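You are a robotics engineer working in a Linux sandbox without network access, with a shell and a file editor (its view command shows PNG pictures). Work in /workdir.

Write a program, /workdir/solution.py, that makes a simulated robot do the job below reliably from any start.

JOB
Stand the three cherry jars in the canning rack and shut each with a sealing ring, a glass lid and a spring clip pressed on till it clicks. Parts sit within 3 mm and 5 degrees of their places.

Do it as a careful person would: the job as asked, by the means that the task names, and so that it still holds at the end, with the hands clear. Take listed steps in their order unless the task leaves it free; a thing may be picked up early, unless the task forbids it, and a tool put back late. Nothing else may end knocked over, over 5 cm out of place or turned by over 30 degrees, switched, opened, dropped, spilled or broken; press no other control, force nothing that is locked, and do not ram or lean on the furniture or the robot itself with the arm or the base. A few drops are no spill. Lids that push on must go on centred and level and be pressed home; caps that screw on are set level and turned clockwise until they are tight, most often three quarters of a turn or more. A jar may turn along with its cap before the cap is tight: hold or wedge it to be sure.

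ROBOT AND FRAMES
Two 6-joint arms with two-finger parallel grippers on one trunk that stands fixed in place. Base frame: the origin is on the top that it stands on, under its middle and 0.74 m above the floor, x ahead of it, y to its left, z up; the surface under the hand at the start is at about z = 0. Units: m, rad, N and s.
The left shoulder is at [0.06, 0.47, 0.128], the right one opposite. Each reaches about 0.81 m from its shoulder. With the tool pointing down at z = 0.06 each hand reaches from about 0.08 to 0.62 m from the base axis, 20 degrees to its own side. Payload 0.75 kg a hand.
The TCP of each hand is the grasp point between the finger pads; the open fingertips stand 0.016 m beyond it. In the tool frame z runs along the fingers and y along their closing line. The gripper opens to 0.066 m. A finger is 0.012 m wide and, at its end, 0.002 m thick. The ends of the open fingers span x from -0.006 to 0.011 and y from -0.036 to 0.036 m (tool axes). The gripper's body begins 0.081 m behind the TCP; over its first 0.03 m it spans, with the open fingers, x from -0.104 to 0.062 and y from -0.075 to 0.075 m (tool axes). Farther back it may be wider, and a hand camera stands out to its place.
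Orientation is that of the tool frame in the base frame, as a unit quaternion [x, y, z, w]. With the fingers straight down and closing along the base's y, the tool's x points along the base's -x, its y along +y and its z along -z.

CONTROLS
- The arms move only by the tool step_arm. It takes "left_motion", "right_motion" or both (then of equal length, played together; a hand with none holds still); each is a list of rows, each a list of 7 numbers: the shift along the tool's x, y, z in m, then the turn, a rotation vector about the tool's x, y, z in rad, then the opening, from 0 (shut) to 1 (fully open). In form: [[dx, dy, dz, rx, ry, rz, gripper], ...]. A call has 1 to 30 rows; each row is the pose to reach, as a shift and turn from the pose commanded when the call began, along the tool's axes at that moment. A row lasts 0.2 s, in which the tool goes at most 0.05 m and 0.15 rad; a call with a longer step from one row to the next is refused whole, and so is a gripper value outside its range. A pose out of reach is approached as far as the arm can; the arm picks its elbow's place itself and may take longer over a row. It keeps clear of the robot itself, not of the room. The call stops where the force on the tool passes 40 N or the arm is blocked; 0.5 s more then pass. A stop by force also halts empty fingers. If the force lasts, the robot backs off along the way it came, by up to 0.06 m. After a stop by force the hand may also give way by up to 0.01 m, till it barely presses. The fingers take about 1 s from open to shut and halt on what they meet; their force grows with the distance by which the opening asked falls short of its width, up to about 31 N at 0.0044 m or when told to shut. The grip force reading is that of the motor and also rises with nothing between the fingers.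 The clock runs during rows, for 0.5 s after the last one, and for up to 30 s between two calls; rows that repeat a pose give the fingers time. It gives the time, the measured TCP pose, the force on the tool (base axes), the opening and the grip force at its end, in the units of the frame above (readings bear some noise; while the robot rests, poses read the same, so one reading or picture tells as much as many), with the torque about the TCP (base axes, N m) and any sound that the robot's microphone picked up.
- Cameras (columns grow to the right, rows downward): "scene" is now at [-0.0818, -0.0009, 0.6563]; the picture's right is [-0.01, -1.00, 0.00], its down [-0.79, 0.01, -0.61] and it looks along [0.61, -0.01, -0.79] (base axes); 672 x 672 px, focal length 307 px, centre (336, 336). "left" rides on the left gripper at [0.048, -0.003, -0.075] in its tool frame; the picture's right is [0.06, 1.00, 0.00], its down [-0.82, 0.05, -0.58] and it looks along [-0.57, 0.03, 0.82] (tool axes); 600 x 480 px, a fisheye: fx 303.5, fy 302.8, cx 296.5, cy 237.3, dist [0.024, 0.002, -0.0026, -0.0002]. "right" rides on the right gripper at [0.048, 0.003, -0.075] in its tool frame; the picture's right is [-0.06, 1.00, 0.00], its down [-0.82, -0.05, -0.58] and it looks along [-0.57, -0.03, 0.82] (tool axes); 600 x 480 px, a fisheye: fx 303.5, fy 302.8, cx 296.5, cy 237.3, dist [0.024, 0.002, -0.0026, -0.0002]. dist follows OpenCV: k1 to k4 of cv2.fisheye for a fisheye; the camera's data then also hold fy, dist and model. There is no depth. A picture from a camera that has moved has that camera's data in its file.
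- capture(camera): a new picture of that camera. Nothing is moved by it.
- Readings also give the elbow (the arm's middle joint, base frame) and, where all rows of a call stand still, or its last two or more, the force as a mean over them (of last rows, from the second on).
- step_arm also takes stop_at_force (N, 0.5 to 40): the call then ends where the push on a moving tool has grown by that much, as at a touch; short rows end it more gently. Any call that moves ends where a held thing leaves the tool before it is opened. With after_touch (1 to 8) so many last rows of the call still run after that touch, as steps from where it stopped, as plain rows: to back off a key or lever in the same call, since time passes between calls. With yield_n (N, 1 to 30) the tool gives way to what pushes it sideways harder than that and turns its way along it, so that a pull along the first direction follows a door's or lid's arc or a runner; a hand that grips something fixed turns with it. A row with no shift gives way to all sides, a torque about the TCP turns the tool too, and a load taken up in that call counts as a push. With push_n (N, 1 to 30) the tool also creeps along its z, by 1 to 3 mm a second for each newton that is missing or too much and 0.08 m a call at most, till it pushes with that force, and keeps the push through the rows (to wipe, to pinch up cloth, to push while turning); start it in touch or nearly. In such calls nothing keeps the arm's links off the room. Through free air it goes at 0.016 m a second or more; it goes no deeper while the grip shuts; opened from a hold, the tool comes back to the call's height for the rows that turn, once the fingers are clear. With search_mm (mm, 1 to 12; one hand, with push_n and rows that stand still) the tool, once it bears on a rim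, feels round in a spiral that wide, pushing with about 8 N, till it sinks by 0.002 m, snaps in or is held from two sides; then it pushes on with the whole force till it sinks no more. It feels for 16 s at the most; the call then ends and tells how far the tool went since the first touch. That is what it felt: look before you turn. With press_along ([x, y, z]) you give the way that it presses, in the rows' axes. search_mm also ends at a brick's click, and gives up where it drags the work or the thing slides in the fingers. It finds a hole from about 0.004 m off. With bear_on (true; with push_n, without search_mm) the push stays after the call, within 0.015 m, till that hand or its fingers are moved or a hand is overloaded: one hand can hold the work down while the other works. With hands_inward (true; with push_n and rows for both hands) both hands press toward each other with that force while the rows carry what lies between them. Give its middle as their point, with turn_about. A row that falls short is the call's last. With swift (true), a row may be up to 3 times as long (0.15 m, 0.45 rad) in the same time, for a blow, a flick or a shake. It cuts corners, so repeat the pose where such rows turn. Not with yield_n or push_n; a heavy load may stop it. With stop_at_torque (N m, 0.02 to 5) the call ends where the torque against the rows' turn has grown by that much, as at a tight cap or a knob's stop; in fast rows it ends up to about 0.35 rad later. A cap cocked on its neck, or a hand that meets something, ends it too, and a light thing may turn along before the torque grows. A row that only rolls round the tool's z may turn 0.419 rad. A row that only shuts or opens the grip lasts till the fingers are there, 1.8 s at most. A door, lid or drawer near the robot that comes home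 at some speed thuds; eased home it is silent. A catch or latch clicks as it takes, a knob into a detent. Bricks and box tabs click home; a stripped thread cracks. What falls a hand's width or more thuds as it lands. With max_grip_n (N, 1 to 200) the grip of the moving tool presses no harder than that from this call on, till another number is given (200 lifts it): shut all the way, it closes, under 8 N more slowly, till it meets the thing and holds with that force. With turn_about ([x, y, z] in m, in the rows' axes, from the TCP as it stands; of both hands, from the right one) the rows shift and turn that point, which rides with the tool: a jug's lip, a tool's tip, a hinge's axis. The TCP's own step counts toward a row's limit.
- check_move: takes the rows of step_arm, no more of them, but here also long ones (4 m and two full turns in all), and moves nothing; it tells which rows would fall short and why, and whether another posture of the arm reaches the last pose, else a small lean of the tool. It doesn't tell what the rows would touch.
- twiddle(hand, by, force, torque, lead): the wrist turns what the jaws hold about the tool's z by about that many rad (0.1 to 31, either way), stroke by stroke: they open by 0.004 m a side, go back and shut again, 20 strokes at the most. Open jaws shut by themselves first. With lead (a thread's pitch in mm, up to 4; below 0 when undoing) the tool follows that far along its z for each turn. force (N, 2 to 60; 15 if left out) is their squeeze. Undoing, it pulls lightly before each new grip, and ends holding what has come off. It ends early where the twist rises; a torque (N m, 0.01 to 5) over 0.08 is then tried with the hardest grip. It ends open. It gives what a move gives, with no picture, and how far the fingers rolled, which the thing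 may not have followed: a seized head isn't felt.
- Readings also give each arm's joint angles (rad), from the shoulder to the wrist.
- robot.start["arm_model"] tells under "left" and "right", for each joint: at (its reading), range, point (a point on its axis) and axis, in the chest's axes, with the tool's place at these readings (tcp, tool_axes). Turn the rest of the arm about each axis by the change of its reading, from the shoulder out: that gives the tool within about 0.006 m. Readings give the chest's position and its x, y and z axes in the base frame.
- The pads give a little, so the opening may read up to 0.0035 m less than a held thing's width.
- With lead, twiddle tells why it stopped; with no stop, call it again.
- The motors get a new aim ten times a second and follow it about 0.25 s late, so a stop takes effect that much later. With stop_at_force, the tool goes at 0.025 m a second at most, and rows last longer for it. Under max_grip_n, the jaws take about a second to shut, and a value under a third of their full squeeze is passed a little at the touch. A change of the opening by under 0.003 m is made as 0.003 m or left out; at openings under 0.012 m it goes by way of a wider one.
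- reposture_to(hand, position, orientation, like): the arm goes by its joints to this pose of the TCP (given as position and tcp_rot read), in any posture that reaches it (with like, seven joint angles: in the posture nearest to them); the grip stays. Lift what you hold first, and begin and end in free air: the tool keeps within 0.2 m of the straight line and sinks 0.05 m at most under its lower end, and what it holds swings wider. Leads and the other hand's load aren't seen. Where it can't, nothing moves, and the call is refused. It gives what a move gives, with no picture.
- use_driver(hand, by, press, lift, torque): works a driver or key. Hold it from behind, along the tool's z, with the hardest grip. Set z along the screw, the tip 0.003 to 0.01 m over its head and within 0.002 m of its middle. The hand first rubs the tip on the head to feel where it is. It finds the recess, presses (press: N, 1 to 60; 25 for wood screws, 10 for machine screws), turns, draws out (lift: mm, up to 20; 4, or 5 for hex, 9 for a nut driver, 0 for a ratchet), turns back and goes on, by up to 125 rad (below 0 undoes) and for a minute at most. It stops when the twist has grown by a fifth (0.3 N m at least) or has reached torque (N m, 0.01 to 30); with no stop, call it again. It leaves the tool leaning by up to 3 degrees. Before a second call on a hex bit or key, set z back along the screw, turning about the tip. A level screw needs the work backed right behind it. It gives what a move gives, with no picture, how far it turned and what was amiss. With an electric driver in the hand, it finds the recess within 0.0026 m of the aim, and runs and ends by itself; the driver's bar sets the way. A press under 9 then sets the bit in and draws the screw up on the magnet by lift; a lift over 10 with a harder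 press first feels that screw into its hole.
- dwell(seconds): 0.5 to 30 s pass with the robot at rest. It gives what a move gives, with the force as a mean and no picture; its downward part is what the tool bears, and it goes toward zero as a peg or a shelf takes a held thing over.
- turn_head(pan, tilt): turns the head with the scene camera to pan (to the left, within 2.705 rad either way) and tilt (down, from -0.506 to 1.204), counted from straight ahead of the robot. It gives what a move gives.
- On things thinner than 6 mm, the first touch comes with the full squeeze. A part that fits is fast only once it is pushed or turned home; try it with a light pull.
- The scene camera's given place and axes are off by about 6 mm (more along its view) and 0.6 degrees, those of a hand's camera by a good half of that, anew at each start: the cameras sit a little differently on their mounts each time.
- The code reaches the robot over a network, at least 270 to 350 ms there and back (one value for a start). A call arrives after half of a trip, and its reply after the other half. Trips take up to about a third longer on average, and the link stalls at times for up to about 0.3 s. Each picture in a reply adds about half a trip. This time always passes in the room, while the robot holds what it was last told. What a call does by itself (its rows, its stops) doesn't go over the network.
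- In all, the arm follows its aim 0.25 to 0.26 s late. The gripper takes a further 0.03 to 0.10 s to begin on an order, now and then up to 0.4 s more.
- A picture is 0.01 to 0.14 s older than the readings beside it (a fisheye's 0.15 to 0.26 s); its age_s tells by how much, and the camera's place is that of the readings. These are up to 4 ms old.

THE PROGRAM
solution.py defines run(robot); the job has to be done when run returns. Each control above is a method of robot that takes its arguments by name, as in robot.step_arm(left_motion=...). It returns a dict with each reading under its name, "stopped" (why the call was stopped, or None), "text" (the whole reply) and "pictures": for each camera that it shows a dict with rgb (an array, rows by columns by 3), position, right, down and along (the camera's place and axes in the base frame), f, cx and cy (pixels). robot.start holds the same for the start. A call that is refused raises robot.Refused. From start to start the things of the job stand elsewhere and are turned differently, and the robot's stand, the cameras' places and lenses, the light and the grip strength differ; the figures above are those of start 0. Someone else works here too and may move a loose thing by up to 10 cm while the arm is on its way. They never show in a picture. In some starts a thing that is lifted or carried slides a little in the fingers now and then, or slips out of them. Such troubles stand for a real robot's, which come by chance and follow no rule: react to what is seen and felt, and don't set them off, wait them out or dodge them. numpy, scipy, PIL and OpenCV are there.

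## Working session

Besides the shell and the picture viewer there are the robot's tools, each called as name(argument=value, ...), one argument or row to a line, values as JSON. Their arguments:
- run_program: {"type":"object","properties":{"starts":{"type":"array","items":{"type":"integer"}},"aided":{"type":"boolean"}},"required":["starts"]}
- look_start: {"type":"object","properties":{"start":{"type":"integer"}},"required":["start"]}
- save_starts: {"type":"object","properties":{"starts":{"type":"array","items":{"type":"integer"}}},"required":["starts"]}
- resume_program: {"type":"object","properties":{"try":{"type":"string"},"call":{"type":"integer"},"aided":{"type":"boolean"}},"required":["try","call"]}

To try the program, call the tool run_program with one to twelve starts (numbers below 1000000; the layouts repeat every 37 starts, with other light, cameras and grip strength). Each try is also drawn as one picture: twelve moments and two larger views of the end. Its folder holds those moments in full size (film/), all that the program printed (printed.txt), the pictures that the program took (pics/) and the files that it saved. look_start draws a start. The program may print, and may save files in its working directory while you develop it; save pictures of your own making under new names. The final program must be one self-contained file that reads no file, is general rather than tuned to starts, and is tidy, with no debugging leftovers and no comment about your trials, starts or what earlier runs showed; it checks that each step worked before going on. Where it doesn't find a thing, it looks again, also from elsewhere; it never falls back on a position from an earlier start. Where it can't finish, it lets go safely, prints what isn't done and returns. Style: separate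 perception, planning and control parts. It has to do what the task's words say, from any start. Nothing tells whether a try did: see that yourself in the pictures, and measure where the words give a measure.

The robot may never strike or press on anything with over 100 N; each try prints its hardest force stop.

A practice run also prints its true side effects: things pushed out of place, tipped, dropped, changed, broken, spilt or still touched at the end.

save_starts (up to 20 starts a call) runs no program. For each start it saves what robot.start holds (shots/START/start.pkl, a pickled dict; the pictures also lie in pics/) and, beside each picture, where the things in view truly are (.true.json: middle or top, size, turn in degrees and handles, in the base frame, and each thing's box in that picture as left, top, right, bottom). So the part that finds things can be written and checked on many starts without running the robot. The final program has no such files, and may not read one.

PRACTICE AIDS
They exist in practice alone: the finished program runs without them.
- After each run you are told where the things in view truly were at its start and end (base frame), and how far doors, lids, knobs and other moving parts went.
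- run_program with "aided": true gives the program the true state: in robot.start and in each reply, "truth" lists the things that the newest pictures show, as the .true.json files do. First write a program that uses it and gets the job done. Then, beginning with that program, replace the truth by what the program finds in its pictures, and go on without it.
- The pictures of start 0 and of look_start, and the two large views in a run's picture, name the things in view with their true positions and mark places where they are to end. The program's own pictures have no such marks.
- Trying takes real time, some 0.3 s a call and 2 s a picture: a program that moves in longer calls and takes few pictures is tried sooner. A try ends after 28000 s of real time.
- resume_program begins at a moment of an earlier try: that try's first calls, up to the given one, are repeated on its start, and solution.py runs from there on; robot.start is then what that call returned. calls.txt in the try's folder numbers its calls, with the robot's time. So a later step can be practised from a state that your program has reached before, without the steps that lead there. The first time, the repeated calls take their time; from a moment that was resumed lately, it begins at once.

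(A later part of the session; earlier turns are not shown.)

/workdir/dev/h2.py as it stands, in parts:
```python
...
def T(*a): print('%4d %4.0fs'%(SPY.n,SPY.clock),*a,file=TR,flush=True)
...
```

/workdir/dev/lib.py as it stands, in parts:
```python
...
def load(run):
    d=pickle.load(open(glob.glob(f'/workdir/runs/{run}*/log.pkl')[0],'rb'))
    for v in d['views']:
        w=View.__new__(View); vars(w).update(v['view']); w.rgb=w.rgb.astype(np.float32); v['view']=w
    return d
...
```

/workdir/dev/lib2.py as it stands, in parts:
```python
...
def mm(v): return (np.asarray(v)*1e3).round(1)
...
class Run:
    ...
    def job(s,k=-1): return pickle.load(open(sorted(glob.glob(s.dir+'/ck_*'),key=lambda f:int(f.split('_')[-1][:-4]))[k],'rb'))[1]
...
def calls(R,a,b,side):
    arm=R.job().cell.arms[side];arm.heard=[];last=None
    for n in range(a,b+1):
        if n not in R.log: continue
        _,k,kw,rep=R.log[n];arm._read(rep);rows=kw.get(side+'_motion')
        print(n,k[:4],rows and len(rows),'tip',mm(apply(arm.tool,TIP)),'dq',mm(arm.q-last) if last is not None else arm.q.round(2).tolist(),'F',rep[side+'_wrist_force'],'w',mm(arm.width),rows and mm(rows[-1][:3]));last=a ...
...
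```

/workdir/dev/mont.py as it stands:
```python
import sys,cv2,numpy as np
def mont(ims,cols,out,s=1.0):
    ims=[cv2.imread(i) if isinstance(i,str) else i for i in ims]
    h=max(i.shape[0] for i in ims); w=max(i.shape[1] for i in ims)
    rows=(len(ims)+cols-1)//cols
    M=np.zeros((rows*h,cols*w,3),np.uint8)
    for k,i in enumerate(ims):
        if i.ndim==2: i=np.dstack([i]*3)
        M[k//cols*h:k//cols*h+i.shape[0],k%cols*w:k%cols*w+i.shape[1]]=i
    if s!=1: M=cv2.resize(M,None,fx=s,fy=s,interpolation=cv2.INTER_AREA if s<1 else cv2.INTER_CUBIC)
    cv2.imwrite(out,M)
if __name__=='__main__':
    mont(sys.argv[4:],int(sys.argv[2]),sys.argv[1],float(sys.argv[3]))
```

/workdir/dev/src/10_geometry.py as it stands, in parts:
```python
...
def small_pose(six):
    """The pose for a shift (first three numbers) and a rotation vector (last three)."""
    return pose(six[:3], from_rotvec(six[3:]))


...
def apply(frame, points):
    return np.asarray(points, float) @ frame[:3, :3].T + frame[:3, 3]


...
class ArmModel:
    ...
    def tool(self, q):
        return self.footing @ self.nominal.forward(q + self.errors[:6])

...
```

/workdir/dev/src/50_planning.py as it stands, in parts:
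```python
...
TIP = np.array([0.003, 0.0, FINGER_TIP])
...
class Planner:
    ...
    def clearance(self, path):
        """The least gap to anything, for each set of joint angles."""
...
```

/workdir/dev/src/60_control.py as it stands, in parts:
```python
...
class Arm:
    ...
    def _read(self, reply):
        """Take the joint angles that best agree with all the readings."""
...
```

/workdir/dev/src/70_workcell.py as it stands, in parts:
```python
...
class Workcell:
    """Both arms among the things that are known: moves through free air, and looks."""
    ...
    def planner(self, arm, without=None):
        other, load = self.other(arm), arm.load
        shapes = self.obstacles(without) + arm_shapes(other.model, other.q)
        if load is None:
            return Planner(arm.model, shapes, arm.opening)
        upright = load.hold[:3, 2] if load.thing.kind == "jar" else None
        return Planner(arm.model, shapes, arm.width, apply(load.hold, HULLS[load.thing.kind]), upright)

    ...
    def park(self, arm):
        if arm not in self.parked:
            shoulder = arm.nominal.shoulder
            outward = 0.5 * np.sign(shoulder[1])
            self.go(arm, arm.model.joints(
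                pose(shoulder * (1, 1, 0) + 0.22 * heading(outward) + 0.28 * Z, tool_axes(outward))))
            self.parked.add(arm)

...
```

View /workdir/runs/031_start0/film.png

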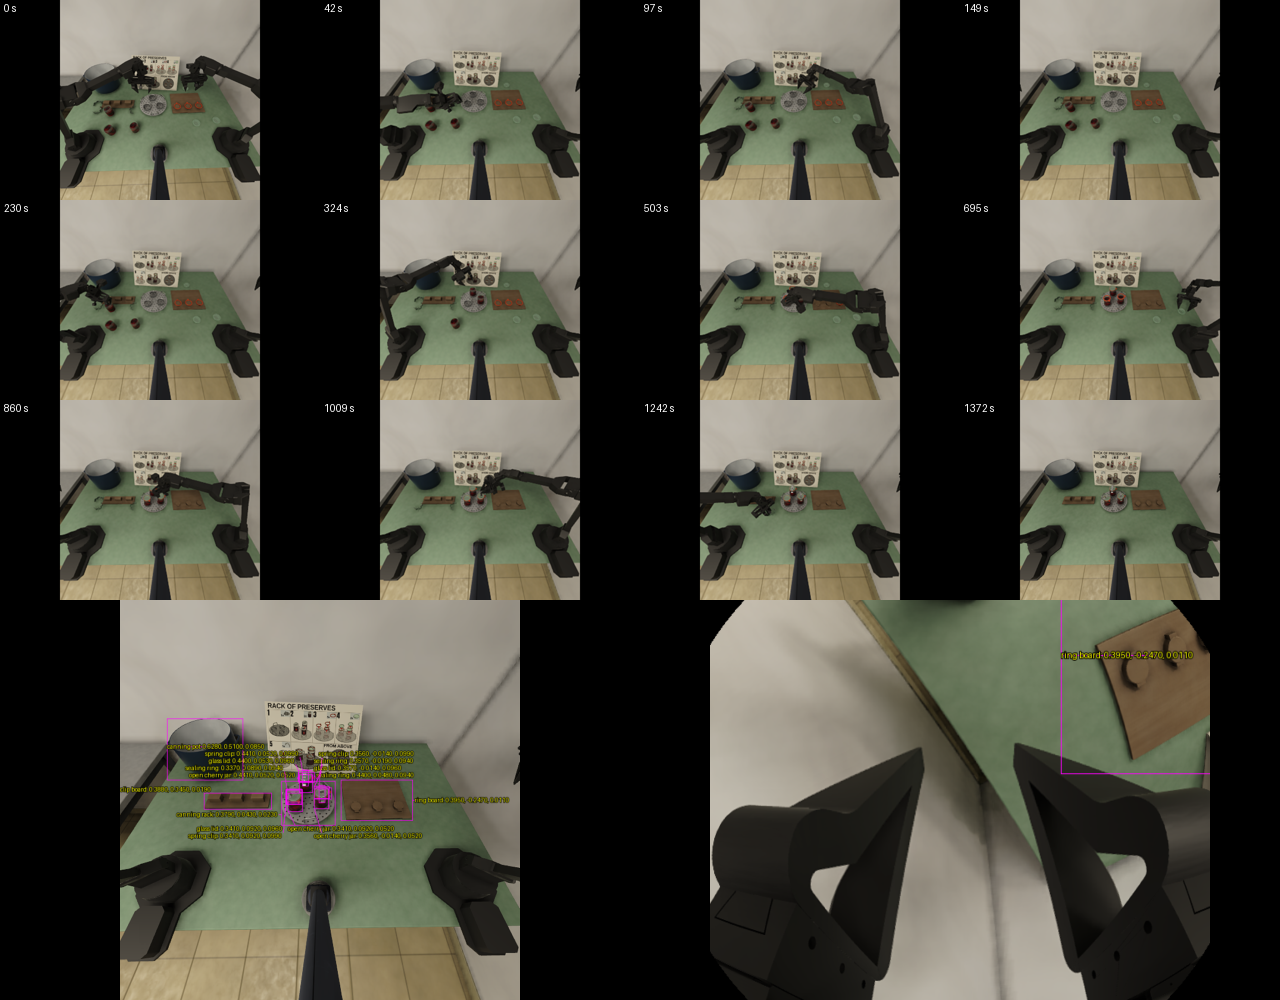

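```bash
cd /workdir && cat runs/031_start0/trace.txt | cut -c1-170
```

```text
  27   62s cal left 0.38
  50  115s cal right 0.38
  62  135s    rack r after_look [380.4  43.7  -0.2] yaw 37.8
  81  165s    rack l after_look [379.9  43.7  -0.1] yaw 37.9
  93  184s gauge [ 0.9  0.7 -0. ] {'rack': array([380.,  44.]), 'ring board': array([ 396., -249.]), 'clip board': array([388., 346.]), 'pot': array([631., 509.]), 'leafl
  93  184s   found jar 0.47 at [295. 380.  42.] tilt 0 err [-0.5  0.   0.5] T(tilt 0 z [ 0. 85.])
  93  184s   found jar 0.46 at [147. 328.  42.] tilt 0 err [-0.6 -0.4  0.5] T(tilt 0 z [ 0. 85.])
  93  184s   found jar 0.28 at [162. 165.  42.] tilt 0 err [-0.2 -0.8  0.5] T(tilt 0 z [ 0. 85.])
  93  184s   found ring 0.78 at [ 349. -158.   22.] tilt 1 err [-0.2 -0.2 -0.2] T(tilt 0 z [20. 23.])
  93  184s   found ring 0.78 at [ 351. -249.   22.] tilt 1 err [ 0.2 -0.3 -0.2] T(tilt 0 z [20. 23.])
  93  184s   found ring 0.68 at [ 354. -338.   22.] tilt 3 err [1.1 0.3 0.2] T(tilt 0 z [20. 23.])
  93  184s   found lid 0.50 at [ 218. -438.    8.] tilt 5 err [ 0.8  0.3 -2.4] T(tilt 0 z [ 0. 19.])
  93  184s   found lid 0.50 at [ 565. -269.    5.] tilt 10 err [ 3.3  2.3 -5.1] T(tilt 0 z [ 0. 19.])
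  93  184s   found lid 0.43 at [ 199. -282.    9.] tilt 5 err [ 0.2 -1.  -0.9] T(tilt 0 z [ 0. 19.])
  93  184s   found clip 0.48 at [401. 525.   8.] tilt 2 err [-0.7 -0.5  1.4] T(tilt 90 z [ 0. 14.])
  93  184s   found clip 0.48 at [323. 216.  12.] tilt 8 err [-0.6  0.2  0.4] T(tilt 91 z [-1. 24.])
  93  184s   found clip 0.47 at [318. 490.  12.] tilt 12 err [-0.7 -0.5  1.3] T(tilt 99 z [-2. 24.])
  93  184s ===== jar cup 1
  99  224s inspect jar l 2 0.52 at [295. 380.  42.] tilt 0 err [-0.6 -0.1  0.5] T(tilt 0 z [ 0. 85.])
  99  224s move left any final cost 0.03 lean 12/12
 104  234s    trim [ 0.5  0.2 -1.6]
 105  237s    lower [ 0.5  0.5 -1.2]
 106  239s    shut w 54.0
 107  242s picked w 54.0 hold [ 0.1  0.  -1.2]
 110  248s    rack l after_look [379.7  44.    0.2] yaw 37.9
 110  248s    held 0.40 shift [ 0.4 -0.1 -0.4] rot [-0.2  0.  -0.1] at [354. -12.  92.] tilt 0 err [-0.3  0.  -0. ] T(tilt 0 z [ 50. 135.])
 112  252s    trim [-0.   1.  -1.6]
 113  255s    lower [ 0.2 -0.  -0.2]
 118  262s    rack l after_look [379.5  44.    0.1] yaw 38.0
 121  269s    rack l after_look [379.9  43.8  -0.6] yaw 37.9
 121  269s SEATED jar 0.36 off [ 0.  -0.2  0.6] at [357. -14.  52.] tilt 0 err [-0.3  0.4  0.5] T(tilt 0 z [10. 95.])
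 121  269s ===== jar cup 2
 127  280s inspect jar l 2 0.53 at [147. 328.  42.] tilt 0 err [-0.6 -1.1  0.5] T(tilt 0 z [ 0. 85.])
 127  280s move left any final cost 0.03 lean 12/12
 132  291s    trim [-0.2 -0.3 -0.4]
 133  294s    lower [ 0.5 -0.4 -0.8]
 134  296s    shut w 54.2
 135  298s picked w 54.2 hold [-0.2  0.  -0.8]
 138  305s    rack l after_look [379.7  43.5  -0.2] yaw 38.0
 138  305s    held 0.25 shift [ 1.4 -0.2  2.6] rot [ 0.5 -0.6  2. ] at [440.  52.  89.] tilt 0 err [-0.9 -0.3 -0.7] T(tilt 0 z [ 47. 132.])
 140  309s    trim [-0.1 -0.3 -1.7]
 141  312s    lower [-0.2 -0.6  0. ]
 146  319s    rack l after_look [379.9  43.5  -0.2] yaw 38.0
 149  325s    rack l after_look [380.   43.6  -0.3] yaw 37.8
 149  325s SEATED jar 0.44 off [0.5 0.1 0.1] at [442.  52.  52.] tilt 0 err [-0.2 -0.1  0.2] T(tilt 0 z [10. 95.])
 149  325s ===== jar cup 0
 155  337s inspect jar l 2 0.51 at [161. 165.  42.] tilt 0 err [-1.3 -0.6  0.5] T(tilt 0 z [ 0. 85.])
 155  337s move left any final cost 0.00 lean 0/0
 160  348s    trim [ 0.5  0.7 -1.4]
 161  351s    lower [ 0.9 -0.  -0.2]
 162  352s    shut w 53.8
 163  355s picked w 53.6 hold [ 0.4  0.  -0.2]
 167  367s    rack l after_look [380.2  43.9   0.1] yaw 37.9
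 167  367s    held 0.47 shift [-0.   0.1 -0.1] rot [-0.3  0.2  0.3] at [342.  93.  90.] tilt 0 err [-0.1  0.  -0.5] T(tilt 0 z [ 48. 133.])
 168  370s    trim [-0.7  0.1 -1.4]
 169  372s    lower [-0.1  0.   0. ]
 174  379s    rack l after_look [380.2  43.7   0.2] yaw 37.9
 177  384s    rack l after_look [380.1  43.9  -0. ] yaw 38.0
 177  384s SEATED jar 0.33 off [-0.8  0.2  0.1] at [341.  92.  53.] tilt 0 err [-0.9 -0.4  0.6] T(tilt 0 z [10. 95.])
 177  384s ===== ring cup 2
 185  406s inspect ring r 2 0.82 at [ 349. -158.   22.] tilt 0 err [-0.5  0.1  0.4] T(tilt 0 z [20. 23.])
 185  406s move right any final cost 0.46 lean 31/31
 190  417s    trim [-0.3 -0.3 -1.1]
 191  419s    lower [-0.5 -0.3 -1.2]
 192  421s    shut w 9.1
 193  423s picked w 9.1 hold [ 0.2  0.  -1.2]
 196  430s    rack r after_look [379.9  44.   -0.2] yaw 37.9
 196  430s    jar under 0.57 [ 0.1 -0.6  0. ]
 196  430s    held 0.80 shift [ 0.1  0.2 -0.8] rot [-0.5 -2.3 -0.3] at [442.  49. 120.] tilt 2 err [-0.6  0.3  0.7] T(tilt 1 z [117. 121.])
 198  434s    trim [-0.4  0.1 -2.5]
 199  436s    lower [-1.   0.9  0.7]
 202  441s    trim [0.3 0.2 4.6]
 206  446s    rack r after_look [379.7  43.9  -0.2] yaw 37.9
 209  452s    rack r after_look [380.1  43.9  -0.1] yaw 37.9
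 209  452s SEATED ring 0.78 off [0.4 0.5 0.1] at [441.  48.  93.] tilt 1 err [-0.9  0.4 -0.6] T(tilt 0 z [92. 95.])
 209  452s ===== ring cup 0
 215  463s inspect ring r 2 0.81 at [ 351. -248.   23.] tilt 1 err [0.1 0.2 0.6] T(tilt 0 z [20. 23.])
 215  463s move right any final cost 0.37 lean 22/22
 221  475s    trim [-0.2  0.1 -0.5]
 222  477s    lower [-0.2  0.  -1. ]
 223  479s    shut w 9.1
 224  481s picked w 9.1 hold [ 0.2  0.  -1. ]
 228  493s    rack r after_look [380.1  43.7   0.1] yaw 37.8
 228  493s    jar under 0.59 [-0.4 -0.2  0. ]
 228  493s    held 0.80 shift [0.1 0.2 0.1] rot [ 1.  -3.5 -0.4] at [339.  91. 115.] tilt 3 err [-0.5  0.3 -0.1] T(tilt 4 z [111. 119.])
 230  498s    trim [-0.5 -0.3 -0.2]
 232  502s    lower [0.2 0.  0.9]
 232  502s    trim [0.2 0.  5.4]
 236  507s    rack r after_look [379.9  43.6   0. ] yaw 37.8
 239  512s    rack r after_look none
 239  512s SEATED ring 0.79 off [ 0.1 -0.3  0.2] at [338.  90.  94.] tilt 0 err [-0.4 -0.1 -0.3] T(tilt 0 z [92. 95.])
 239  512s ===== ring cup 1
 245  524s inspect ring r 2 0.81 at [ 354. -338.   23.] tilt 1 err [1.2 0.1 0.6] T(tilt 0 z [20. 23.])
 245  524s move right any final cost 0.18 lean 1/0
 251  537s    trim [ 0.1 -0.2 -1.5]
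 252  539s    lower [-0.4 -0.5 -0.5]
 253  541s    shut w 9.1
 254  543s picked w 9.1 hold [-0.4  0.  -0.5]
 257  549s    rack r after_look [380.   43.4   0.1] yaw 37.7
 257  549s    jar under 0.62 [ 0.2 -0.6  0. ]
 257  549s    held 0.77 shift [ 0.3 -0.1 -0.2] rot [ 0.3 -0.3  0.6] at [358. -20. 117.] tilt 1 err [-0.1  0.1 -0. ] T(tilt 1 z [115. 119.])
 258  552s    trim [-0.6  0.5 -3.1]
 259  554s    lower [-0.8 -0.4 -0.9]
 264  562s    trim [ 0.3 -0.4  2.6]
 268  567s    rack r after_look [380.3  43.5  -0.1] yaw 37.8
 271  572s    rack r after_look [380.   43.8  -0.2] yaw 37.9
 271  572s SEATED ring 0.77 off [-0.3  0.1  0.7] at [357. -19.  94.] tilt 0 err [-0.9  0.1 -0.1] T(tilt 0 z [92. 95.])
 271  572s ===== lid cup 2
 277  582s inspect lid r 2 0.65 at [ 562. -271.   10.] tilt 2 err [ 0.4  0.5 -0.3] T(tilt 0 z [ 0. 19.])
 277  582s move right any final cost 0.27 lean 29/31
 285  602s    trim [-0.7  0.  -0.6]
 286  604s    lower [ 0.3  0.8 -0.4]
 287  606s    shut w 55.0
 288  608s picked w 55.0 hold [ 0.4  0.  -0.7]
 291  614s    rack r after_look [379.9  43.9   0.1] yaw 37.9
 291  614s    held 0.43 shift [-2.   0.1 -2.6] rot [ 0.5 -5.9  2.4] at [441.  53. 121.] tilt 6 err [-0.6 -0.1  0. ] T(tilt 5 z [108. 133.])
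 293  618s    trim [-0.3  0.  -0.2]
 295  622s    lower [0.2 1.5 3.3]
 300  629s    rack r after_look [379.7  43.8   0.1] yaw 37.9
 303  637s    rack r after_look [379.5  43.6  -0. ] yaw 37.9
 303  637s SEATED lid 0.42 off [ 0. -0.  0.] at [441.  52.  96.] tilt 0 err [-0.2 -1.7 -0.5] T(tilt 0 z [ 86. 105.])
 303  637s ===== lid cup 0
 312  656s inspect lid r None 0.50 at [ 218. -438.    8.] tilt 5 err [-48.8  57.5  -2.4] T(tilt 0 z [ 0. 19.])
 312  656s SEARCH lid [ 218.4 -437.7   -1.9]
 327  679s inspect lid r 2 0.67 at [ 269. -496.   10.] tilt 4 err [ 2.4 -0.6 -0.1] T(tilt 0 z [ 0. 19.])
 327  679s TROUBLE it was not where it had been seen ['fit_part', 'prepare']
 333  688s inspect lid r 2 0.61 at [ 269. -496.   10.] tilt 2 err [ 2.1 -1.  -0.4] T(tilt 0 z [ 0. 19.])
 333  688s move right any final cost 0.21 lean 29/31
 340  702s    trim [ 0.3 -0.5 -1.6]
 341  704s    lower [-0.3  0.4 -0.5]
 342  706s    shut w 55.0
 343  708s picked w 55.0 hold [-0.2  0.  -0.7]
 347  722s    rack r after_look [379.7  43.6   0.1] yaw 37.9
 347  722s    held 0.52 shift [-3.2 -0.   2.3] rot [-0.4 -2.  -0.3] at [339.  92. 116.] tilt 2 err [-1.8 -0.8 -4.3] T(tilt 3 z [108. 131.])
 349  727s    trim [-0.3  0.   2.8]
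 350  729s    lower [-0.3  0.7 -0.1]
 355  735s    rack r after_look [379.6  43.9   0.1] yaw 37.8
 358  740s    rack r after_look [380.2  43.7  -0.3] yaw 37.9
 361  746s    rack r after_look [379.6  43.7   0.1] yaw 37.9
 361  746s NOT SEATED lid 0.31 off [0. 0. 0.] at [340.  92.  96.] tilt 0 err [-1.1 -1.5 -0.4] T(tilt 0 z [ 86. 105.])
 365  758s    rack l after_look [380.2  43.7  -0.2] yaw 37.9
 368  763s    rack l after_look [379.9  43.5  -0.1] yaw 37.8
 368  763s inspect lid l 2 1.00 at [341.  92.  95.] tilt 0 err [-0.9 -1.3 -0.6] T(tilt 0 z [ 86. 105.])
 368  763s move left any final cost 0.00 lean 0/0
 373  777s    rack l after_look [380.2  43.7  -0.2] yaw 37.9
 374  780s    trim [-0.1 -0.6 -0.7]
 375  782s    lower [-0.  -0.6 -0.6]
 376  784s    shut w 55.0
 377  786s picked w 55.0 hold [-0.1  0.  -0.6]
 380  789s    rack l after_look [380.3  43.5   0.1] yaw 37.9
 380  789s    held 0.49 shift [ 1.1  0.  -0.8] rot [-0.5 -1.1 -0.4] at [343.  93. 120.] tilt 1 err [-0.2 -0.8  0.7] T(tilt 0 z [110. 129.])
 381  792s    trim [-0.1 -0.2 -1.1]
 382  794s    lower [-0.1 -0.7  0.2]
 387  800s    rack l after_look [380.2  43.8   0.1] yaw 37.9
 390  805s    rack l after_look [380.1  43.1   0.2] yaw 37.9
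 390  805s SEATED lid 0.48 off [0. 0. 0.] at [341.  92.  96.] tilt 0 err [-0.1 -0.4 -0.3] T(tilt 0 z [ 86. 105.])
 390  805s ===== lid cup 1
 398  824s inspect lid r 2 0.62 at [ 199. -282.   10.] tilt 1 err [ 0.3 -0.1 -0.4] T(tilt 0 z [ 0. 19.])
 398  824s move right any final cost 0.03 lean 11/12
 405  840s    trim [ 0.3  0.2 -1.2]
 406  842s    lower [ 0.2  0.3 -0.7]
 407  844s    shut w 54.5
 408  847s picked w 54.5 hold [-0.3  0.  -0.6]
 411  855s    rack r after_look [379.7  43.9  -0.2] yaw 37.9
 411  855s    held 0.52 shift [ 1.5 -0.1 -1.5] rot [ 0.3 -0.3  0.4] at [355. -18. 120.] tilt 1 err [ 0.2 -0.9  0.7] T(tilt 1 z [109. 129.])
 412  858s    trim [-0.6  0.2 -0.7]
 413  860s    lower [0.9 1.5 1.1]
 418  866s    rack r after_look [379.8  43.7  -0.1] yaw 37.8
 421  871s    rack r after_look [379.9  43.7  -0.2] yaw 37.9
 421  871s SEATED lid 0.40 off [0. 0. 0.] at [357. -15.  95.] tilt 0 err [-0.2 -1.3 -0.8] T(tilt 0 z [ 86. 105.])
 421  871s ===== clip cup 1
 428  891s inspect clip l 2 0.60 at [401. 525.   6.] tilt 0 err [-0.9 -1.  -0.7] T(tilt 90 z [ 0. 14.])
 428  891s move left shift stage [145.9 -59. ] cost 1.28 lean 0/0
 433  906s    trim [ 0.1 -0.7 -0.7]
 434  908s    lower [ 0.8 -0.6 -0.6]
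 435  909s    shut w 3.1
 436  912s picked w 3.1 hold [ 0.6  0.  -0.6]
 440  922s    held 0.26 shift [ 0.7 -0.2 -2.5] rot [ 0.1  1.6 -0.1] at [140. -60.  49.] tilt 1 err [1.2 0.9 1.6] T(tilt 93 z [39. 56.])
 441  924s    trim [ 1.7  0.8 -0.6]
 442  926s    lower [1.5 0.7 1.7]
 451  948s inspect clip r 2 0.57 at [140. -61.   7.] tilt 0 err [-0.4 -1.1 -0.3] T(tilt 90 z [ 0. 14.])
 451  948s move right seat final cost 0.56 lean 45/45
 457  964s    trim [-0.6 -0.1 -1.2]
 458  966s    lower [-0.7  0.  -0.5]
 459  968s    shut w 21.8
 460  971s picked w 21.8 hold [ 0.2  0.  -0.8]
 466  994s    rack l after_look [379.9  43.7  -0.2] yaw 37.8
 468  996s    rack r after_look [379.5  43.6   0.2] yaw 37.9
 468  996s    held 0.39 shift [-0.3 -0.  -1.3] rot [1.2 2.1 1.4] at [355. -16. 135.] tilt 3 err [-0.3 -0.1  0.4] T(tilt 2 z [114. 156.])
 471 1009s    trim [ 0.1 -0.1 -0.3]
 472 1011s    lower [ 0.1  0.4 -0.6]
 473 1013s    lower [-0.1  0.5  0.1]
 477 1018s    rack r after_look [379.8  43.9   0.3] yaw 37.9
 480 1023s    rack r after_look [379.9  43.9  -0.1] yaw 38.0
 480 1023s SEATED clip 0.49 off [0.3 0.4 2.6] at [357. -14. 101.] tilt 0 err [ 0.1 -0.7  1. ] T(tilt 0 z [ 80. 121.])
 481 1027s    shut w 0.0
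 484 1035s    rack r after_look [379.8  43.6   0.1] yaw 37.9
 486 1039s    trim [ 0.8  0.6 -4.3]
 487 1041s    lower [0.1 1.2 0.8]
 488 1043s    press 14 tip [359.   -8.9 121.5] [-3.3, -4.6, 12.0]
 489 1044s    press 20 tip [358.6  -9.6 121.1] [-2.2, -2.9, 18.3]
 490 1046s    press 25 tip [358.5 -10.1 120.8] [0.8, 0.9, 22.2]
 491 1048s !! step_arm snap None
 491 1048s    press 29 tip [358.4 -10.1 120.4] [3.0, 4.6, 29.7]
 492 1050s CLICK
 492 1050s ===== clip cup 2
 499 1067s inspect clip l 2 0.56 at [323. 215.  11.] tilt 8 err [-0.5 -0.2 -0.7] T(tilt 91 z [-1. 24.])
 499 1067s move left shift stage [165.9 -61. ] cost 1.22 lean 8/0
 504 1079s    trim [ 0.7  0.3 -1.3]
 505 1081s    lower [-0.1 -0.8 -1. ]
 506 1083s    shut w 3.2
 507 1085s picked w 3.2 hold [-0.8  0.  -1. ]
 510 1092s    held 0.30 shift [ 1.6 -0.3 -2.3] rot [ 0.2 -0.2 -1.6] at [159. -62.  53.] tilt 1 err [-1.6  1.   1.6] T(tilt 90 z [43. 58.])
 511 1095s    trim [ 0.3  0.6 -0.3]
 512 1097s    lower [ 0.5 -0.   1.8]
 521 1118s inspect clip r 2 0.60 at [161. -62.   7.] tilt 2 err [-0.4 -1.2  0.4] T(tilt 90 z [ 0. 14.])
 521 1118s move right seat final cost 0.57 lean 47/45
 528 1135s    trim [ 0.3  0.7 -1.3]
 529 1137s    lower [ 0.2  0.3 -0.3]
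 530 1140s    shut w 21.2
 531 1142s picked w 21.2 hold [-0.4  0.  -0.1]
 536 1160s    rack l after_look [379.8  44.    0. ] yaw 38.0
 538 1162s    rack r after_look [379.8  43.8   0.5] yaw 37.8
 538 1162s    held 0.42 shift [-0.4  0.3 -2. ] rot [0.4 1.5 0.2] at [442.  51. 139.] tilt 1 err [-0.7 -1.1  0.6] T(tilt 1 z [118. 159.])
 540 1168s    trim [ 0.4  0.1 -0.4]
 541 1170s    lower [ 0.7  0.4 -0.6]
 542 1172s    lower [ 0.6  0.8 -0.8]
 546 1178s    rack r after_look [379.6  43.8   0.2] yaw 37.9
 549 1183s    rack r after_look [380.2  43.7  -0.4] yaw 37.9
 549 1183s SEATED clip 0.37 off [1.1 0.4 1.1] at [442.  53.  99.] tilt 2 err [ 0.1  0.3 -0.8] T(tilt 0 z [ 80. 121.])
 551 1191s    shut w 0.0
 554 1197s    rack l after_look [379.9  43.8   0.3] yaw 38.0
 555 1200s    trim [-0.4  0.5 -1.4]
 557 1203s    lower [ 0.9 -1.   1.8]
 558 1205s !! step_arm snap None
 558 1205s    press 14 tip [446.3  49.7 120.8] [-0.4, -0.1, 11.1]
 559 1207s CLICK
 559 1207s ===== clip cup 0
 565 1219s inspect clip l 2 0.60 at [317. 490.  10.] tilt 10 err [-1.5 -0.7 -1.4] T(tilt 99 z [-2. 24.])
 565 1219s move left shift stage [236.1 195.4] cost 1.21 lean 10/0
 570 1232s    trim [ 0.7  0.5 -0.3]
 571 1234s    lower [ 0.5 -0.3 -0.4]
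 572 1236s    shut w 3.1
 573 1239s picked w 2.8 hold [ 0.1  0.  -0.5]
 576 1244s    held 0.37 shift [-1.5 -0.3 -1.5] rot [ 0.9 -1.3  1.6] at [242. 200.  49.] tilt 1 err [-2.1 -1.1  1.4] T(tilt 88 z [40. 56.])
 577 1246s    trim [0.4 0.1 0.8]
 578 1248s    lower [1.  0.1 1.5]
 589 1277s inspect clip r 2 0.59 at [242. 201.   7.] tilt 2 err [-0.6 -0.9 -0. ] T(tilt 90 z [ 0. 14.])
 589 1277s move right seat final cost 0.56 lean 47/45
 595 1288s    trim [-0.3  0.8 -0.2]
 596 1290s    lower [-1.2  0.9  0. ]
 597 1293s    shut w 20.6
 598 1296s picked w 20.6 hold [-0.1  0.   0.1]
 603 1310s    rack l after_look [380.2  44.2   0.4] yaw 38.0
 605 1312s    rack r after_look [379.6  43.9   0.5] yaw 37.9
 605 1312s    held 0.33 shift [-1.3 -0.1 -0.7] rot [1.1 0.7 2.1] at [340.  94. 135.] tilt 3 err [0.3 0.6 1.1] T(tilt 2 z [112. 156.])
 608 1320s    trim [ 0.2  0.9 -3.6]
 609 1322s    lower [0.2 0.5 0.3]
 610 1324s    lower [ 0.1  0.4 -0. ]
 614 1330s    rack r after_look [379.7  43.9   0.2] yaw 37.9
 617 1336s    rack r after_look none
 617 1336s SEATED clip 0.36 off [ 0.4 -0.9  2.3] at [342.  92. 101.] tilt 1 err [-0.1 -0.9  0.9] T(tilt 0 z [ 80. 121.])
 619 1345s    shut w 0.0
 622 1353s    rack l after_look [380.5  43.6   0. ] yaw 37.9
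 623 1356s    trim [-0.1  0.1 -0.4]
 624 1358s    lower [ 0.1 -0.6  0.6]
 625 1359s    press 14 tip [342.1  91.6 119.7] [0.4, 0.1, 12.2]
 626 1361s !! step_arm snap None
 626 1361s    press 20 tip [341.9  91.8 118.7] [5.4, -6.0, 20.0]
 627 1363s CLICK
 630 1371s calls 630 pics 135 real 1657 cpu 124
```

```bash
cd /workdir && cat > dev/tr.sh <<'E'
#!/bin/sh
# condensed trace
grep -v -E "^ *[0-9]+ +[0-9]+s +(rack [lr] after_look \[|trim|lower|shut|cal |jar under)" $1/trace.txt | cut -c1-150
E
chmod +x dev/tr.sh; dev/tr.sh runs/031_start15 | awk 'NR<16 || /NOT|TROUB|SEARCH|!!|=====|CLICK/' ; echo; sed -n '/===== clip/,$p' runs/031_start15/trace.txt | cut -c1-150 | head -120
```

```text
  94  198s gauge [-0.8  3.5 -0. ] {'rack': array([342., 118.]), 'ring board': array([ 310., -181.]), 'clip board': array([364., 426.]), 'pot': array([
  94  198s   found jar 0.57 at [223. 502.  42.] tilt 0 err [-4.  -1.7  0.5] T(tilt 0 z [ 0. 85.])
  94  198s   found jar 0.46 at [236. 608.  42.] tilt 0 err [-5.1 -1.4  0.5] T(tilt 0 z [ 0. 85.])
  94  198s   found jar 0.46 at [261. 393.  42.] tilt 0 err [-2.8 -1.7  0.5] T(tilt 0 z [ 0. 85.])
  94  198s   found ring 0.78 at [ 264. -183.   22.] tilt 1 err [ 3.2 -0.1  0.5] T(tilt 0 z [20. 23.])
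  94  198s   found ring 0.78 at [261. -93.  22.] tilt 1 err [ 2.  -0.2  0.2] T(tilt 0 z [20. 23.])
  94  198s   found ring 0.78 at [ 267. -273.   22.] tilt 1 err [ 4.1 -0.1  0.3] T(tilt 0 z [20. 23.])
  94  198s   found lid 0.54 at [ 434. -372.   10.] tilt 4 err [5.9 1.  0.1] T(tilt 0 z [ 0. 19.])
  94  198s   found lid 0.53 at [ 556. -164.   11.] tilt 2 err [2.7 2.5 0.9] T(tilt 0 z [ 0. 19.])
  94  198s   found lid 0.51 at [388. -68.  17.] tilt 2 err [ 2.8  0.6 -1.3] T(tilt 0 z [ 8. 27.])
  94  198s   found clip 0.47 at [391. 502.  16.] tilt 2 err [-4.   0.5  0.7] T(tilt 90 z [ 8. 22.])
  94  198s   found clip 0.42 at [428. 541.  10.] tilt 1 err [-4.9  1.4  2.7] T(tilt 90 z [ 0. 14.])
  94  198s   found clip 0.41 at [457. 349.   8.] tilt 3 err [-2.8  1.6  0.8] T(tilt 90 z [ 0. 14.])
  94  198s ===== jar cup 1
 100  236s inspect jar l 2 0.57 at [223. 502.  42.] tilt 0 err [-4.4 -1.4  0.5] T(tilt 0 z [ 0. 85.])
 127  296s ===== jar cup 2
 158  362s ===== jar cup 0
 186  421s ===== ring cup 2
 216  478s ===== ring cup 0
 246  544s ===== ring cup 1
 285  623s NOT SEATED ring 0.70 off [ 1.7 -0.5  1.7] at [350.  57.  95.] tilt 3 err [1.2 0.5 0.3] T(tilt 4 z [92. 99.])
 316  692s ===== lid cup 2
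 352  768s ===== lid cup 0
 382  830s ===== lid cup 1
 415  910s ===== clip cup 1
 482 1075s !! step_arm snap None
 483 1078s CLICK
 483 1078s ===== clip cup 2
 524 1187s !! step_arm None stopped in row 23 (left hand): the held thing left the tool; the commanded pose is now the measured one
 525 1188s TROUBLE the left arm was stopped: stopped in row 23 (left hand): the held thing left the tool; the commanded pose is now the measured one [
 534 1213s SEARCH clip [332.5 152.5  12. ]

 415  910s ===== clip cup 1
 422  932s inspect clip l 2 0.58 at [457. 349.   7.] tilt 0 err [-2.8  1.5  0.3] T(tilt 90 z [ 0. 14.])
 422  932s move left shift stage [145.2  37. ] cost 1.28 lean 0/0
 428  946s    trim [-0.8 -0.1  0.4]
 429  948s    lower [ 1.6 -0.4 -0.8]
 430  950s    shut w 3.4
 431  953s picked w 3.4 hold [-1.5  0.  -0.8]
 434  961s    held 0.41 shift [-0.2 -0.  -2.8] rot [ 0.2  0.8 -0.7] at [140.  40.  49.] tilt 1 err [ 2.1 -1.2  1.1] T(tilt 91 z [41. 55.])
 435  964s    trim [ 1.  -1.3 -1.5]
 436  966s    lower [ 0.5 -0.5  1.3]
 445  990s inspect clip r 2 0.59 at [139.  40.   7.] tilt 2 err [ 0.8 -1.   0.3] T(tilt 90 z [ 0. 14.])
 445  990s move right seat final cost 0.64 lean 47/45
 451 1003s    trim [-0.2  0.4  3.2]
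 452 1006s    lower [ 0.1 -0.4 -0.8]
 453 1008s    shut w 21.0
 454 1011s picked w 21.0 hold [-0.8  0.  -0.3]
 458 1021s    rack l after_look none
 460 1023s    rack r after_look [342.3 118.4  -0.2] yaw 68.7
 460 1023s    held 0.37 shift [ 0.2 -0.1  1. ] rot [0.9 5.3 0.9] at [351.  57. 134.] tilt 5 err [ 0.6 -0.4 -0.5] T(tilt 7 z [113. 156.])
 462 1030s    trim [ 0.1 -0.7  0.9]
 463 1033s    lower [ 0.1 -0.2  0. ]
 465 1036s    lower [1.4 0.8 1.9]
 469 1043s    rack r after_look [342.4 118.5  -0.2] yaw 68.7
 472 1048s    rack r after_look [342.2 118.7  -0.4] yaw 68.9
 472 1048s SEATED clip 0.31 off [-0.1 -0.5  2.1] at [352.  58. 100.] tilt 2 err [ 1.5 -0.2  0.2] T(tilt 0 z [ 80. 121.])
 474 1058s    shut w 0.0
 477 1066s    rack l after_look [342.6 118.5  -0.1] yaw 68.6
 478 1068s    trim [ 0.7 -0.4 -3.3]
 480 1072s    lower [ 0.8 -0.3  1.6]
 481 1074s    press 14 tip [351.8  58.2 119.8] [-4.0, 4.4, 9.4]
 482 1075s !! step_arm snap None
 482 1075s    press 20 tip [351.6  57.8 118.7] [0.9, -1.8, 17.1]
 483 1078s CLICK
 483 1078s ===== clip cup 2
 489 1093s inspect clip l 2 0.59 at [428. 541.   8.] tilt 1 err [-5.5  1.5  0.8] T(tilt 90 z [ 0. 14.])
 489 1093s move left shift stage [134.1 159. ] cost 1.43 lean 16/17
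 494 1110s    trim [ 0.4  0.3 -0.1]
 495 1112s    lower [ 0.8 -0.8 -0.3]
 496 1114s    shut w 3.4
 497 1117s picked w 3.4 hold [-0.8  0.  -0.6]
 502 1135s    held 0.33 shift [ 1.3  0.1 -2.8] rot [-0.6 -1.   0.5] at [142. 161.  50.] tilt 1 err [ 1.5 -0.5  2.9] T(tilt 90 z [40. 55.])
 503 1138s    trim [ 0.6 -0.7 -1.1]
 505 1142s    lower [ 0.4 -1.6  2.8]
 513 1156s inspect clip l 2 0.59 at [139. 157.   7.] tilt 1 err [-0.9 -2.5 -0.4] T(tilt 90 z [ 0. 14.])
 513 1156s move left seat final cost 0.54 lean 44/45
 520 1174s    trim [-0.  -0.4 -2.5]
 521 1176s    lower [ 1.   0.2 -0.8]
 522 1178s    shut w 21.4
 523 1181s picked w 21.4 hold [ 0.1  0.  -1.3]
 524 1187s !! step_arm None stopped in row 23 (left hand): the held thing left the tool; the commanded pose is now the measured one
 525 1188s TROUBLE the left arm was stopped: stopped in row 23 (left hand): the held thing left the tool; the commanded pose is now the measured one [
 528 1198s    rack l after_look [342.7 118.8  -0. ] yaw 68.9
 531 1204s    rack l after_look [342.7 118.5  -0. ] yaw 68.7
 534 1213s    rack l after_look [342.8 118.9   0.6] yaw 68.9
 534 1213s inspect clip l None 0.59 at [332. 159.  12.] tilt 0 err [-99.3  69.1  -5. ] T(tilt 90 z [10. 24.])
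 534 1213s SEARCH clip [332.5 152.5  12. ]
 537 1219s    rack l after_look [342.1 118.6   0.5] yaw 68.7
 540 1223s    rack l after_look [342.3 118.4   0.1] yaw 68.8
 543 1227s    rack l after_look [342.3 119.1  -0.1] yaw 68.7
Traceback (most recent call last):
  File "solution.py", line 2195, in run
    try: (globals().get('experiment') or _run)(SPY)
         ~~~~~~~~~~~~~~~~~~~~~~~~~~~~~~~~~~~~~^^^^^
  File "solution.py", line 2088, in run
    step()
    ~~~~^^
  File "solution.py", line 1878, in do
    self.fit_part(kind, cup)
    ~~~~~~~~~~~~~^^^^^^^^^^^
  File "solution.py", line 2131, in g
    r=f(*a,**k)
  File "solution.py", line 2131, in g
    r=f(*a,**k)
  File "solution.py", line 1887, in fit_part
    move, views = self.prepare(thing, cup)
                  ~~~~~~~~~~~~^^^^^^^^^^^^
  File "solution.py", line 1915, in prepare
    self.scout.search(thing.kind, thing.position)
    ~~~~~~~~~~~~~~~~~^^^^^^^^^^^^^^^^^^^^^^^^^^^^
  File "solution.py", line 2131, in g
    r=f(*a,**k)
  File "solution.py", line 1829, in search
    for thing in self.candidates(kind, *self.survey(spots), 2, self.world.loose)[:3]:
                 ~~~~~~~~~~~~~~~^^^^^^^^^^^^^^^^^^^^^^^^^^^^^^^^^^^^^^^^^^^^^^^^
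  File "solution.py", line 1760, in candidates
    return [thing for thing in find(kind, views, plans, count + len(taken))
                               ~~~~^^^^^^^^^^^^^^^^^^^^^^^^^^^^^^^^^^^^^^^^
  File "solution.py", line 816, in find
    found += [place(Thing(kind, seed), good, plans[0].step * 2, 5 if look.tilt else 2)] if good else []
              ~~~~~^^^^^^^^^^^^^^^^^^^^^^^^^^^^^^^^^^^^^^^^^^^^^^^^^^^^^^^^^^^^^^^^^^^
  File "solution.py", line 784, in place
    options = [fit(look, pivot @ small_pose(draw) @ inv(pivot) @ seed, views, spread, 0.002 + shift / 4, pivot)
               ~~~^^^^^^^^^^^^^^^^^^^^^^^^^^^^^^^^^^^^^^^^^^^^^^^^^^^^^^^^^^^^^^^^^^^^^^^^^^^^^^^^^^^^^^^^^^^^^
  File "solution.py", line 728, in fit
    field = sample(field_of(view, look.lines), pixels[:, None] + offsets[:, None] * across[:, None])
  File "solution.py", line 272, in sample
    values = cv2.remap(image, flat, None, cv2.INTER_LINEAR, borderValue=(outside,) * 4)
cv2.error: OpenCV(4.12.0) /io/opencv/modules/imgproc/src/imgwarp.cpp:1703: error: (-215:Assertion failed) !_map1.empty() in function 'remap'

 543 1227s calls 543 pics 116 real 1417 cpu 118
```

```bash
cd /workdir && cat dev/lib2.py; cat runs/031_start5/trace.txt; cat /tmp/q1a.txt /tmp/q1b.txt | grep -c . ; grep FAIL /tmp/q1?.txt
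```

```text
import sys,pickle,glob,json
sys.path.insert(0,'/workdir/dev')
exec(''.join(open(f).read() for f in sorted(glob.glob('/workdir/dev/src/*.py'))))
from mont import mont
np.set_printoptions(precision=1,suppress=True,linewidth=200)
deg=np.degrees;sys._cls=globals()
KIND={'open cherry jar':'jar','sealing ring':'ring','glass lid':'lid','spring clip':'clip'}
CENTRE={'clip':-.0065*Z,'lid':.0095*Z,'jar':.0425*Z,'ring':.0045*X+.0015*Z}
def mm(v): return (np.asarray(v)*1e3).round(1)
def folder(run): return glob.glob(f'/workdir/runs/{run}*')[0] if not run.startswith('/') else run
class Run:
    def __init__(s,run):
        s.dir=folder(run);d=pickle.load(open(s.dir+'/log.pkl','rb'));s.log={e[0]:e for e in d['log']};s.views={v['n']:v for v in d['views']};s.files=dict(zip(s.views,sorted([f for f in glob.glob(s.dir+'/pics/*.png') if '/000_' not in f],key=lambda f:int(f.split('/')[-1].split('_')[0]))[-len(s.views):]))
    def job(s,k=-1): return pickle.load(open(sorted(glob.glob(s.dir+'/ck_*'),key=lambda f:int(f.split('_')[-1][:-4]))[k],'rb'))[1]
    def view(s,n):
        v=s.views[n];w=View.__new__(View);vars(w).update(v['view']);w.rgb=cv2.imread(s.files[n])[...,::-1].astype(np.float32)
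        w.fields={};w.clear=np.ones(w.rgb.shape[:2],np.float32);w.rack=v.get('seen_rack');w.n=n
        if w.tool is not None: hide_hand(w,v['width'])
        return w
def hide_hand(view,width):
    fingers = np.r_[finger_points(width), [(-0.06, y, -0.06) for y in (-0.08, 0.08)]]
    for side in (-1, 1): view.hide(apply(view.tool, fingers[fingers[:, 1] * side >= 0]))
    view.clear[view.clear.shape[0] * 5 // 6:] = 0.0
def bgr(v): return np.ascontiguousarray(np.clip(v.rgb,0,255).astype(np.uint8)[...,::-1])
def crop(v,p,half=100,s=2,draw=None,gain=1,label=None):
    c=v.project(np.array(p)); M=np.array([[s,0,-s*(c[0]-half)],[0,s,-s*(c[1]-half)]])
    im=cv2.warpAffine(np.clip(bgr(v)*float(gain),0,255).astype(np.uint8),M,(int(2*half*s),int(2*half*s)),flags=cv2.INTER_CUBIC)
    for pts,col in (draw or []):
        px=v.project(pts).reshape(-1,2)@M[:,:2].T+M[:,2]
        for x in px:
            if np.all(np.abs(x)<5000): cv2.circle(im,tuple(np.rint(x*8).astype(int).tolist()),6,col,-1,cv2.LINE_AA,3)
    if label: cv2.putText(im,label,(2,12),0,.45,(0,255,255))
    return im
def marks(th,w,col=(255,0,255)): return (shown_marks(look_of(th),th.frame,w)[0],col)
def calls(R,a,b,side):
    arm=R.job().cell.arms[side];arm.heard=[];last=None
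    for n in range(a,b+1):
        if n not in R.log: continue
        _,k,kw,rep=R.log[n];arm._read(rep);rows=kw.get(side+'_motion')
        print(n,k[:4],rows and len(rows),'tip',mm(apply(arm.tool,TIP)),'dq',mm(arm.q-last) if last is not None else arm.q.round(2).tolist(),'F',rep[side+'_wrist_force'],'w',mm(arm.width),rows and mm(rows[-1][:3]));last=arm.q
def truth_thing(R,n,kind,near,yaw=0.):
    v=R.views[n];C=[t for t in v['truth'] if KIND.get(t['name'])==kind];t=min(C,key=lambda t:norm(near-np.array(t['centre'])))
    rk=[t for w in R.views.values() for t in w['truth'] if t['name']=='canning rack' and w['n']<=n][-1]
    g=((v.get('seen_rack') if v.get('seen_rack') is not None else v['rack'])[:3,3]-rk['centre'])*[1,1,0]
    Rm=turn(2,yaw);return Thing(kind,pose(np.array(t['centre'])+g-Rm@CENTRE[kind],Rm)),t
   2    2s TROUBLE there is no free way for the arm ['go', 'route']
   2    2s TROUBLE there is no free way for the arm ['go', 'route']
   2    2s calls 2 pics 0 real 8 cpu 7
37
```

```bash
cd /workdir && dev/tr.sh runs/031_start10 | awk 'NR<2 || /NOT|TROUB|SEARCH|!!/' ; cat > dev/s1.py <<'E'
from lib2 import *
class Rb: 
    Refused=KeyError
    def __init__(s,st): s.start=st
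for s in map(int,sys.argv[1:]):
    st=pickle.load(open(f'/workdir/shots/{s}/start.pkl','rb'));cell=Workcell(Rb(st));out='%d'%s
    for a in cell.arms.values():
        out+=' | %s q %s c %.0f'%(mm(a.tool[:3,3]).round(),a.q.round(2).tolist(),cell.planner(a).clearance(a.q)[0]*1e3)
    for a in cell.arms.values():
        a.travel=lambda path,pace,a=a: setattr(a,'q',path[-1])
        try: cell.park(a)
        except Trouble as e: out+=' FAIL '+a.side
    print(out)
E
cd dev && python3 s1.py $(seq 0 36) | cut -c1-200 | awk '/FAIL/ || NR<8'
```

```text
  95  192s gauge [ 1.7  1.6 -0. ] {'rack': array([ 314., -119.]), 'ring board': array([ 326., -393.]), 'clip board': array([409., 233.]), 'pot': array
 412  848s !! step_arm snap None
 479 1005s !! step_arm snap None
 523 1104s !! step_arm snap None
0 | [338.  99. 214.] q [-0.93, 0.39, 1.08, -0.0, 1.69, -0.92] c 97 | [ 352. -222.  214.] q [0.7, 0.09, 1.5, 0.0, 1.56, 0.7] c 98
1 | [328. 127. 214.] q [-0.91, 0.27, 1.25, -0.0, 1.63, -0.9] c 97 | [ 368. -196.  214.] q [0.73, 0.19, 1.37, -0.0, 1.6, 0.72] c 98
2 | [301. 185. 246.] q [-0.87, 0.06, 1.44, -0.0, 1.66, -0.86] c 125 | [ 333. -118.  248.] q [0.91, 0.33, 1.05, 0.0, 1.77, 0.91] c 125
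3 | [345.  70. 213.] q [-0.95, 0.51, 0.88, -0.0, 1.76, -0.94] c 97 | [ 315. -314.  237.] q [0.55, -0.19, 1.75, 0.0, 1.59, 0.55] c 121
4 | [351.  32. 213.] q [-0.98, 0.76, 0.45, 0.0, 1.95, -0.98] c 65 | [ 284. -210.  287.] q [0.86, -0.03, 1.41, -0.0, 1.78, 0.86] c 65
5 | [288.  -8. 213.] q [-1.12, 0.83, 0.31, -0.0, 2.02, -1.12] c 96 | [ 309. -332.  251.] q [0.51, -0.24, 1.75, -0.0, 1.64, 0.5] c 135 FAIL left
6 | [289.   8. 213.] q [-1.11, 0.66, 0.62, 0.0, 1.87, -1.11] c 52 | [ 279. -217.  319.] q [0.86, -0.03, 1.3, -0.0, 1.89, 0.85] c 58
```

```bash
cd /workdir/dev && cat > t.py <<'E'
from lib2 import *
R=Run('031_start15');calls(R,519,527,'left')
print(R.log[524][3])
rows=np.array(R.log[524][2]['left_motion']);arm=R.job().cell.arms['left'];arm._read(R.log[523][3]);T=arm.tool
for i,r in enumerate(rows): print(i+1,mm(apply(T@small_pose(r[:6]),TIP)).round(),end='; ')
E
python3 t.py
```

```text
519 step 6 tip [124.9 155.1  20.4] dq [-1.82, 0.28, 2.12, 0.72, 1.19, -2.44] F [-0.2, -1.5, 3.1] w 36.1 [18.5  4.5 19.4]
520 step 4 tip [123.7 154.6  18.8] dq [-0.3  0.2  1.3 -3.4 -9.1  3.9] F [-1.9, -1.9, -1.0] w 36.1 [-0.3 -2.2 -2.1]
521 step 6 tip [124.5 155.2   4.5] dq [  1.8  37.    9.   13.7 -32.5 -33.1] F [-0.9, -1.1, 3.2] w 36.1 [ 9.8  2.8 14.5]
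522 step 3 tip [124.3 154.9   4. ] dq [-0.9  1.4  0.4  1.8 -2.  -3.7] F [-0.4, -2.1, 3.8] w 21.4 [0. 0. 0.]
523 step 9 tip [124.7 156.6  42.7] dq [ -0.  -99.3 -21.1 -33.   92.6  92.7] F [0.1, 0.5, -6.8] w 21.4 [-29.5  -5.  -36.2]
524 step 29 tip [332.5 152.5 205. ] dq [ 657.6  199.4 -912.8  -91.   635.8 2785.4] F [-1.7, 4.4, -1.1] w 0.0 [-269.7  -66.3  104.1]
525 repo None tip [332.5 152.5 205.1] dq [ 0.2 -0.4 -0.3 -0.7 -0.3  1.9] F [-0.2, 1.7, -1.5] w 0.0 None
526 step 30 tip [335.4 194.4  71. ] dq [  675.2  -330.4   871.2 -1353.7  -975.5 -2368.3] F [1.5, -0.4, 3.7] w 0.0 [-10.5 -34.5 137.5]
527 step 2 tip [335.5 193.4  70.6] dq [-3.1  0.1  1.5 -1.7 -6.4 -2. ] F [2.8, -0.5, 1.3] w 0.0 [ 4.3  2.6 -1.9]
{'stopped': 'stopped in row 23 (left hand): the held thing left the tool; the commanded pose is now the measured one', 'clock': 1187.3, 'left_position': [0.3231, 0.1394, 0.2082], 'left_tcp_rot': [0.634, 0.694, 0.337, -0.049], 'left_wrist_force': [-1.7, 4.4, -1.1], 'left_torque': [0.01, -0.11, -0.04], 'left_gripper_width': 0.0, 'left_grasp_force': 18.6, 'left_joint angles': [1.157, 0.422, 0.0, 1.201, -0.604, 1.878, -0.403], 'left_elbow': [0.131, 0.3081, 0.377], 'right_position': [0.2462, -0.5739, 0.2789], 'right_tcp_rot': [0.24, 0.97, 0.022, -0.008], 'right_wrist_force': [-0.5, -0.3, 0.5], 'right_torque': [0.01, -0.01, 0.0], 'right_gripper_width': 0.0357, 'right_grasp_force': 0.0, 'right_joint angles': [-0.545, -0.447, 0.0, 1.836, 0.04, 1.78, -0.054], 'right_elbow': [-0.0049, -0.431, 0.4239], "left joints allow a turn about the tool's z of": [2.618, -3.316], 'chest position': [0.0001, 0.0, 0.1276], 'chest axes': [[1.0, 0.0, 0.0], [0.0, 1.0, 0.0], [0.0, 0.0, 1.0]], 'head pan, tilt': [0.0, 0.948], 'stopped in row 23 (left hand)': 'the held thing left the tool; the commanded pose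 is now the measured one'}
1 [130. 154.  50.]; 2 [139. 146.  70.]; 3 [149. 140.  91.]; 4 [160. 135. 113.]; 5 [169. 132. 130.]; 6 [178. 129. 128.]; 7 [186. 126. 134.]; 8 [195. 123. 140.]; 9 [204. 120. 146.]; 10 [213. 118. 151.]; 11 [222. 117. 157.]; 12 [231. 116. 163.]; 13 [241. 115. 168.]; 14 [250. 115. 174.]; 15 [259. 115. 179.]; 16 [269. 116. 185.]; 17 [278. 117. 190.]; 18 [287. 118. 196.]; 19 [297. 120. 201.]; 20 [306. 122. 206.]; 21 [315. 125. 211.]; 22 [324. 128. 214.]; 23 [335. 127. 207.]; 24 [345. 127. 200.]; 25 [356. 128. 192.]; 26 [366. 129. 184.]; 27 [377. 131. 176.]; 28 [387. 133. 168.]; 29 [392. 134. 164.]; 
```

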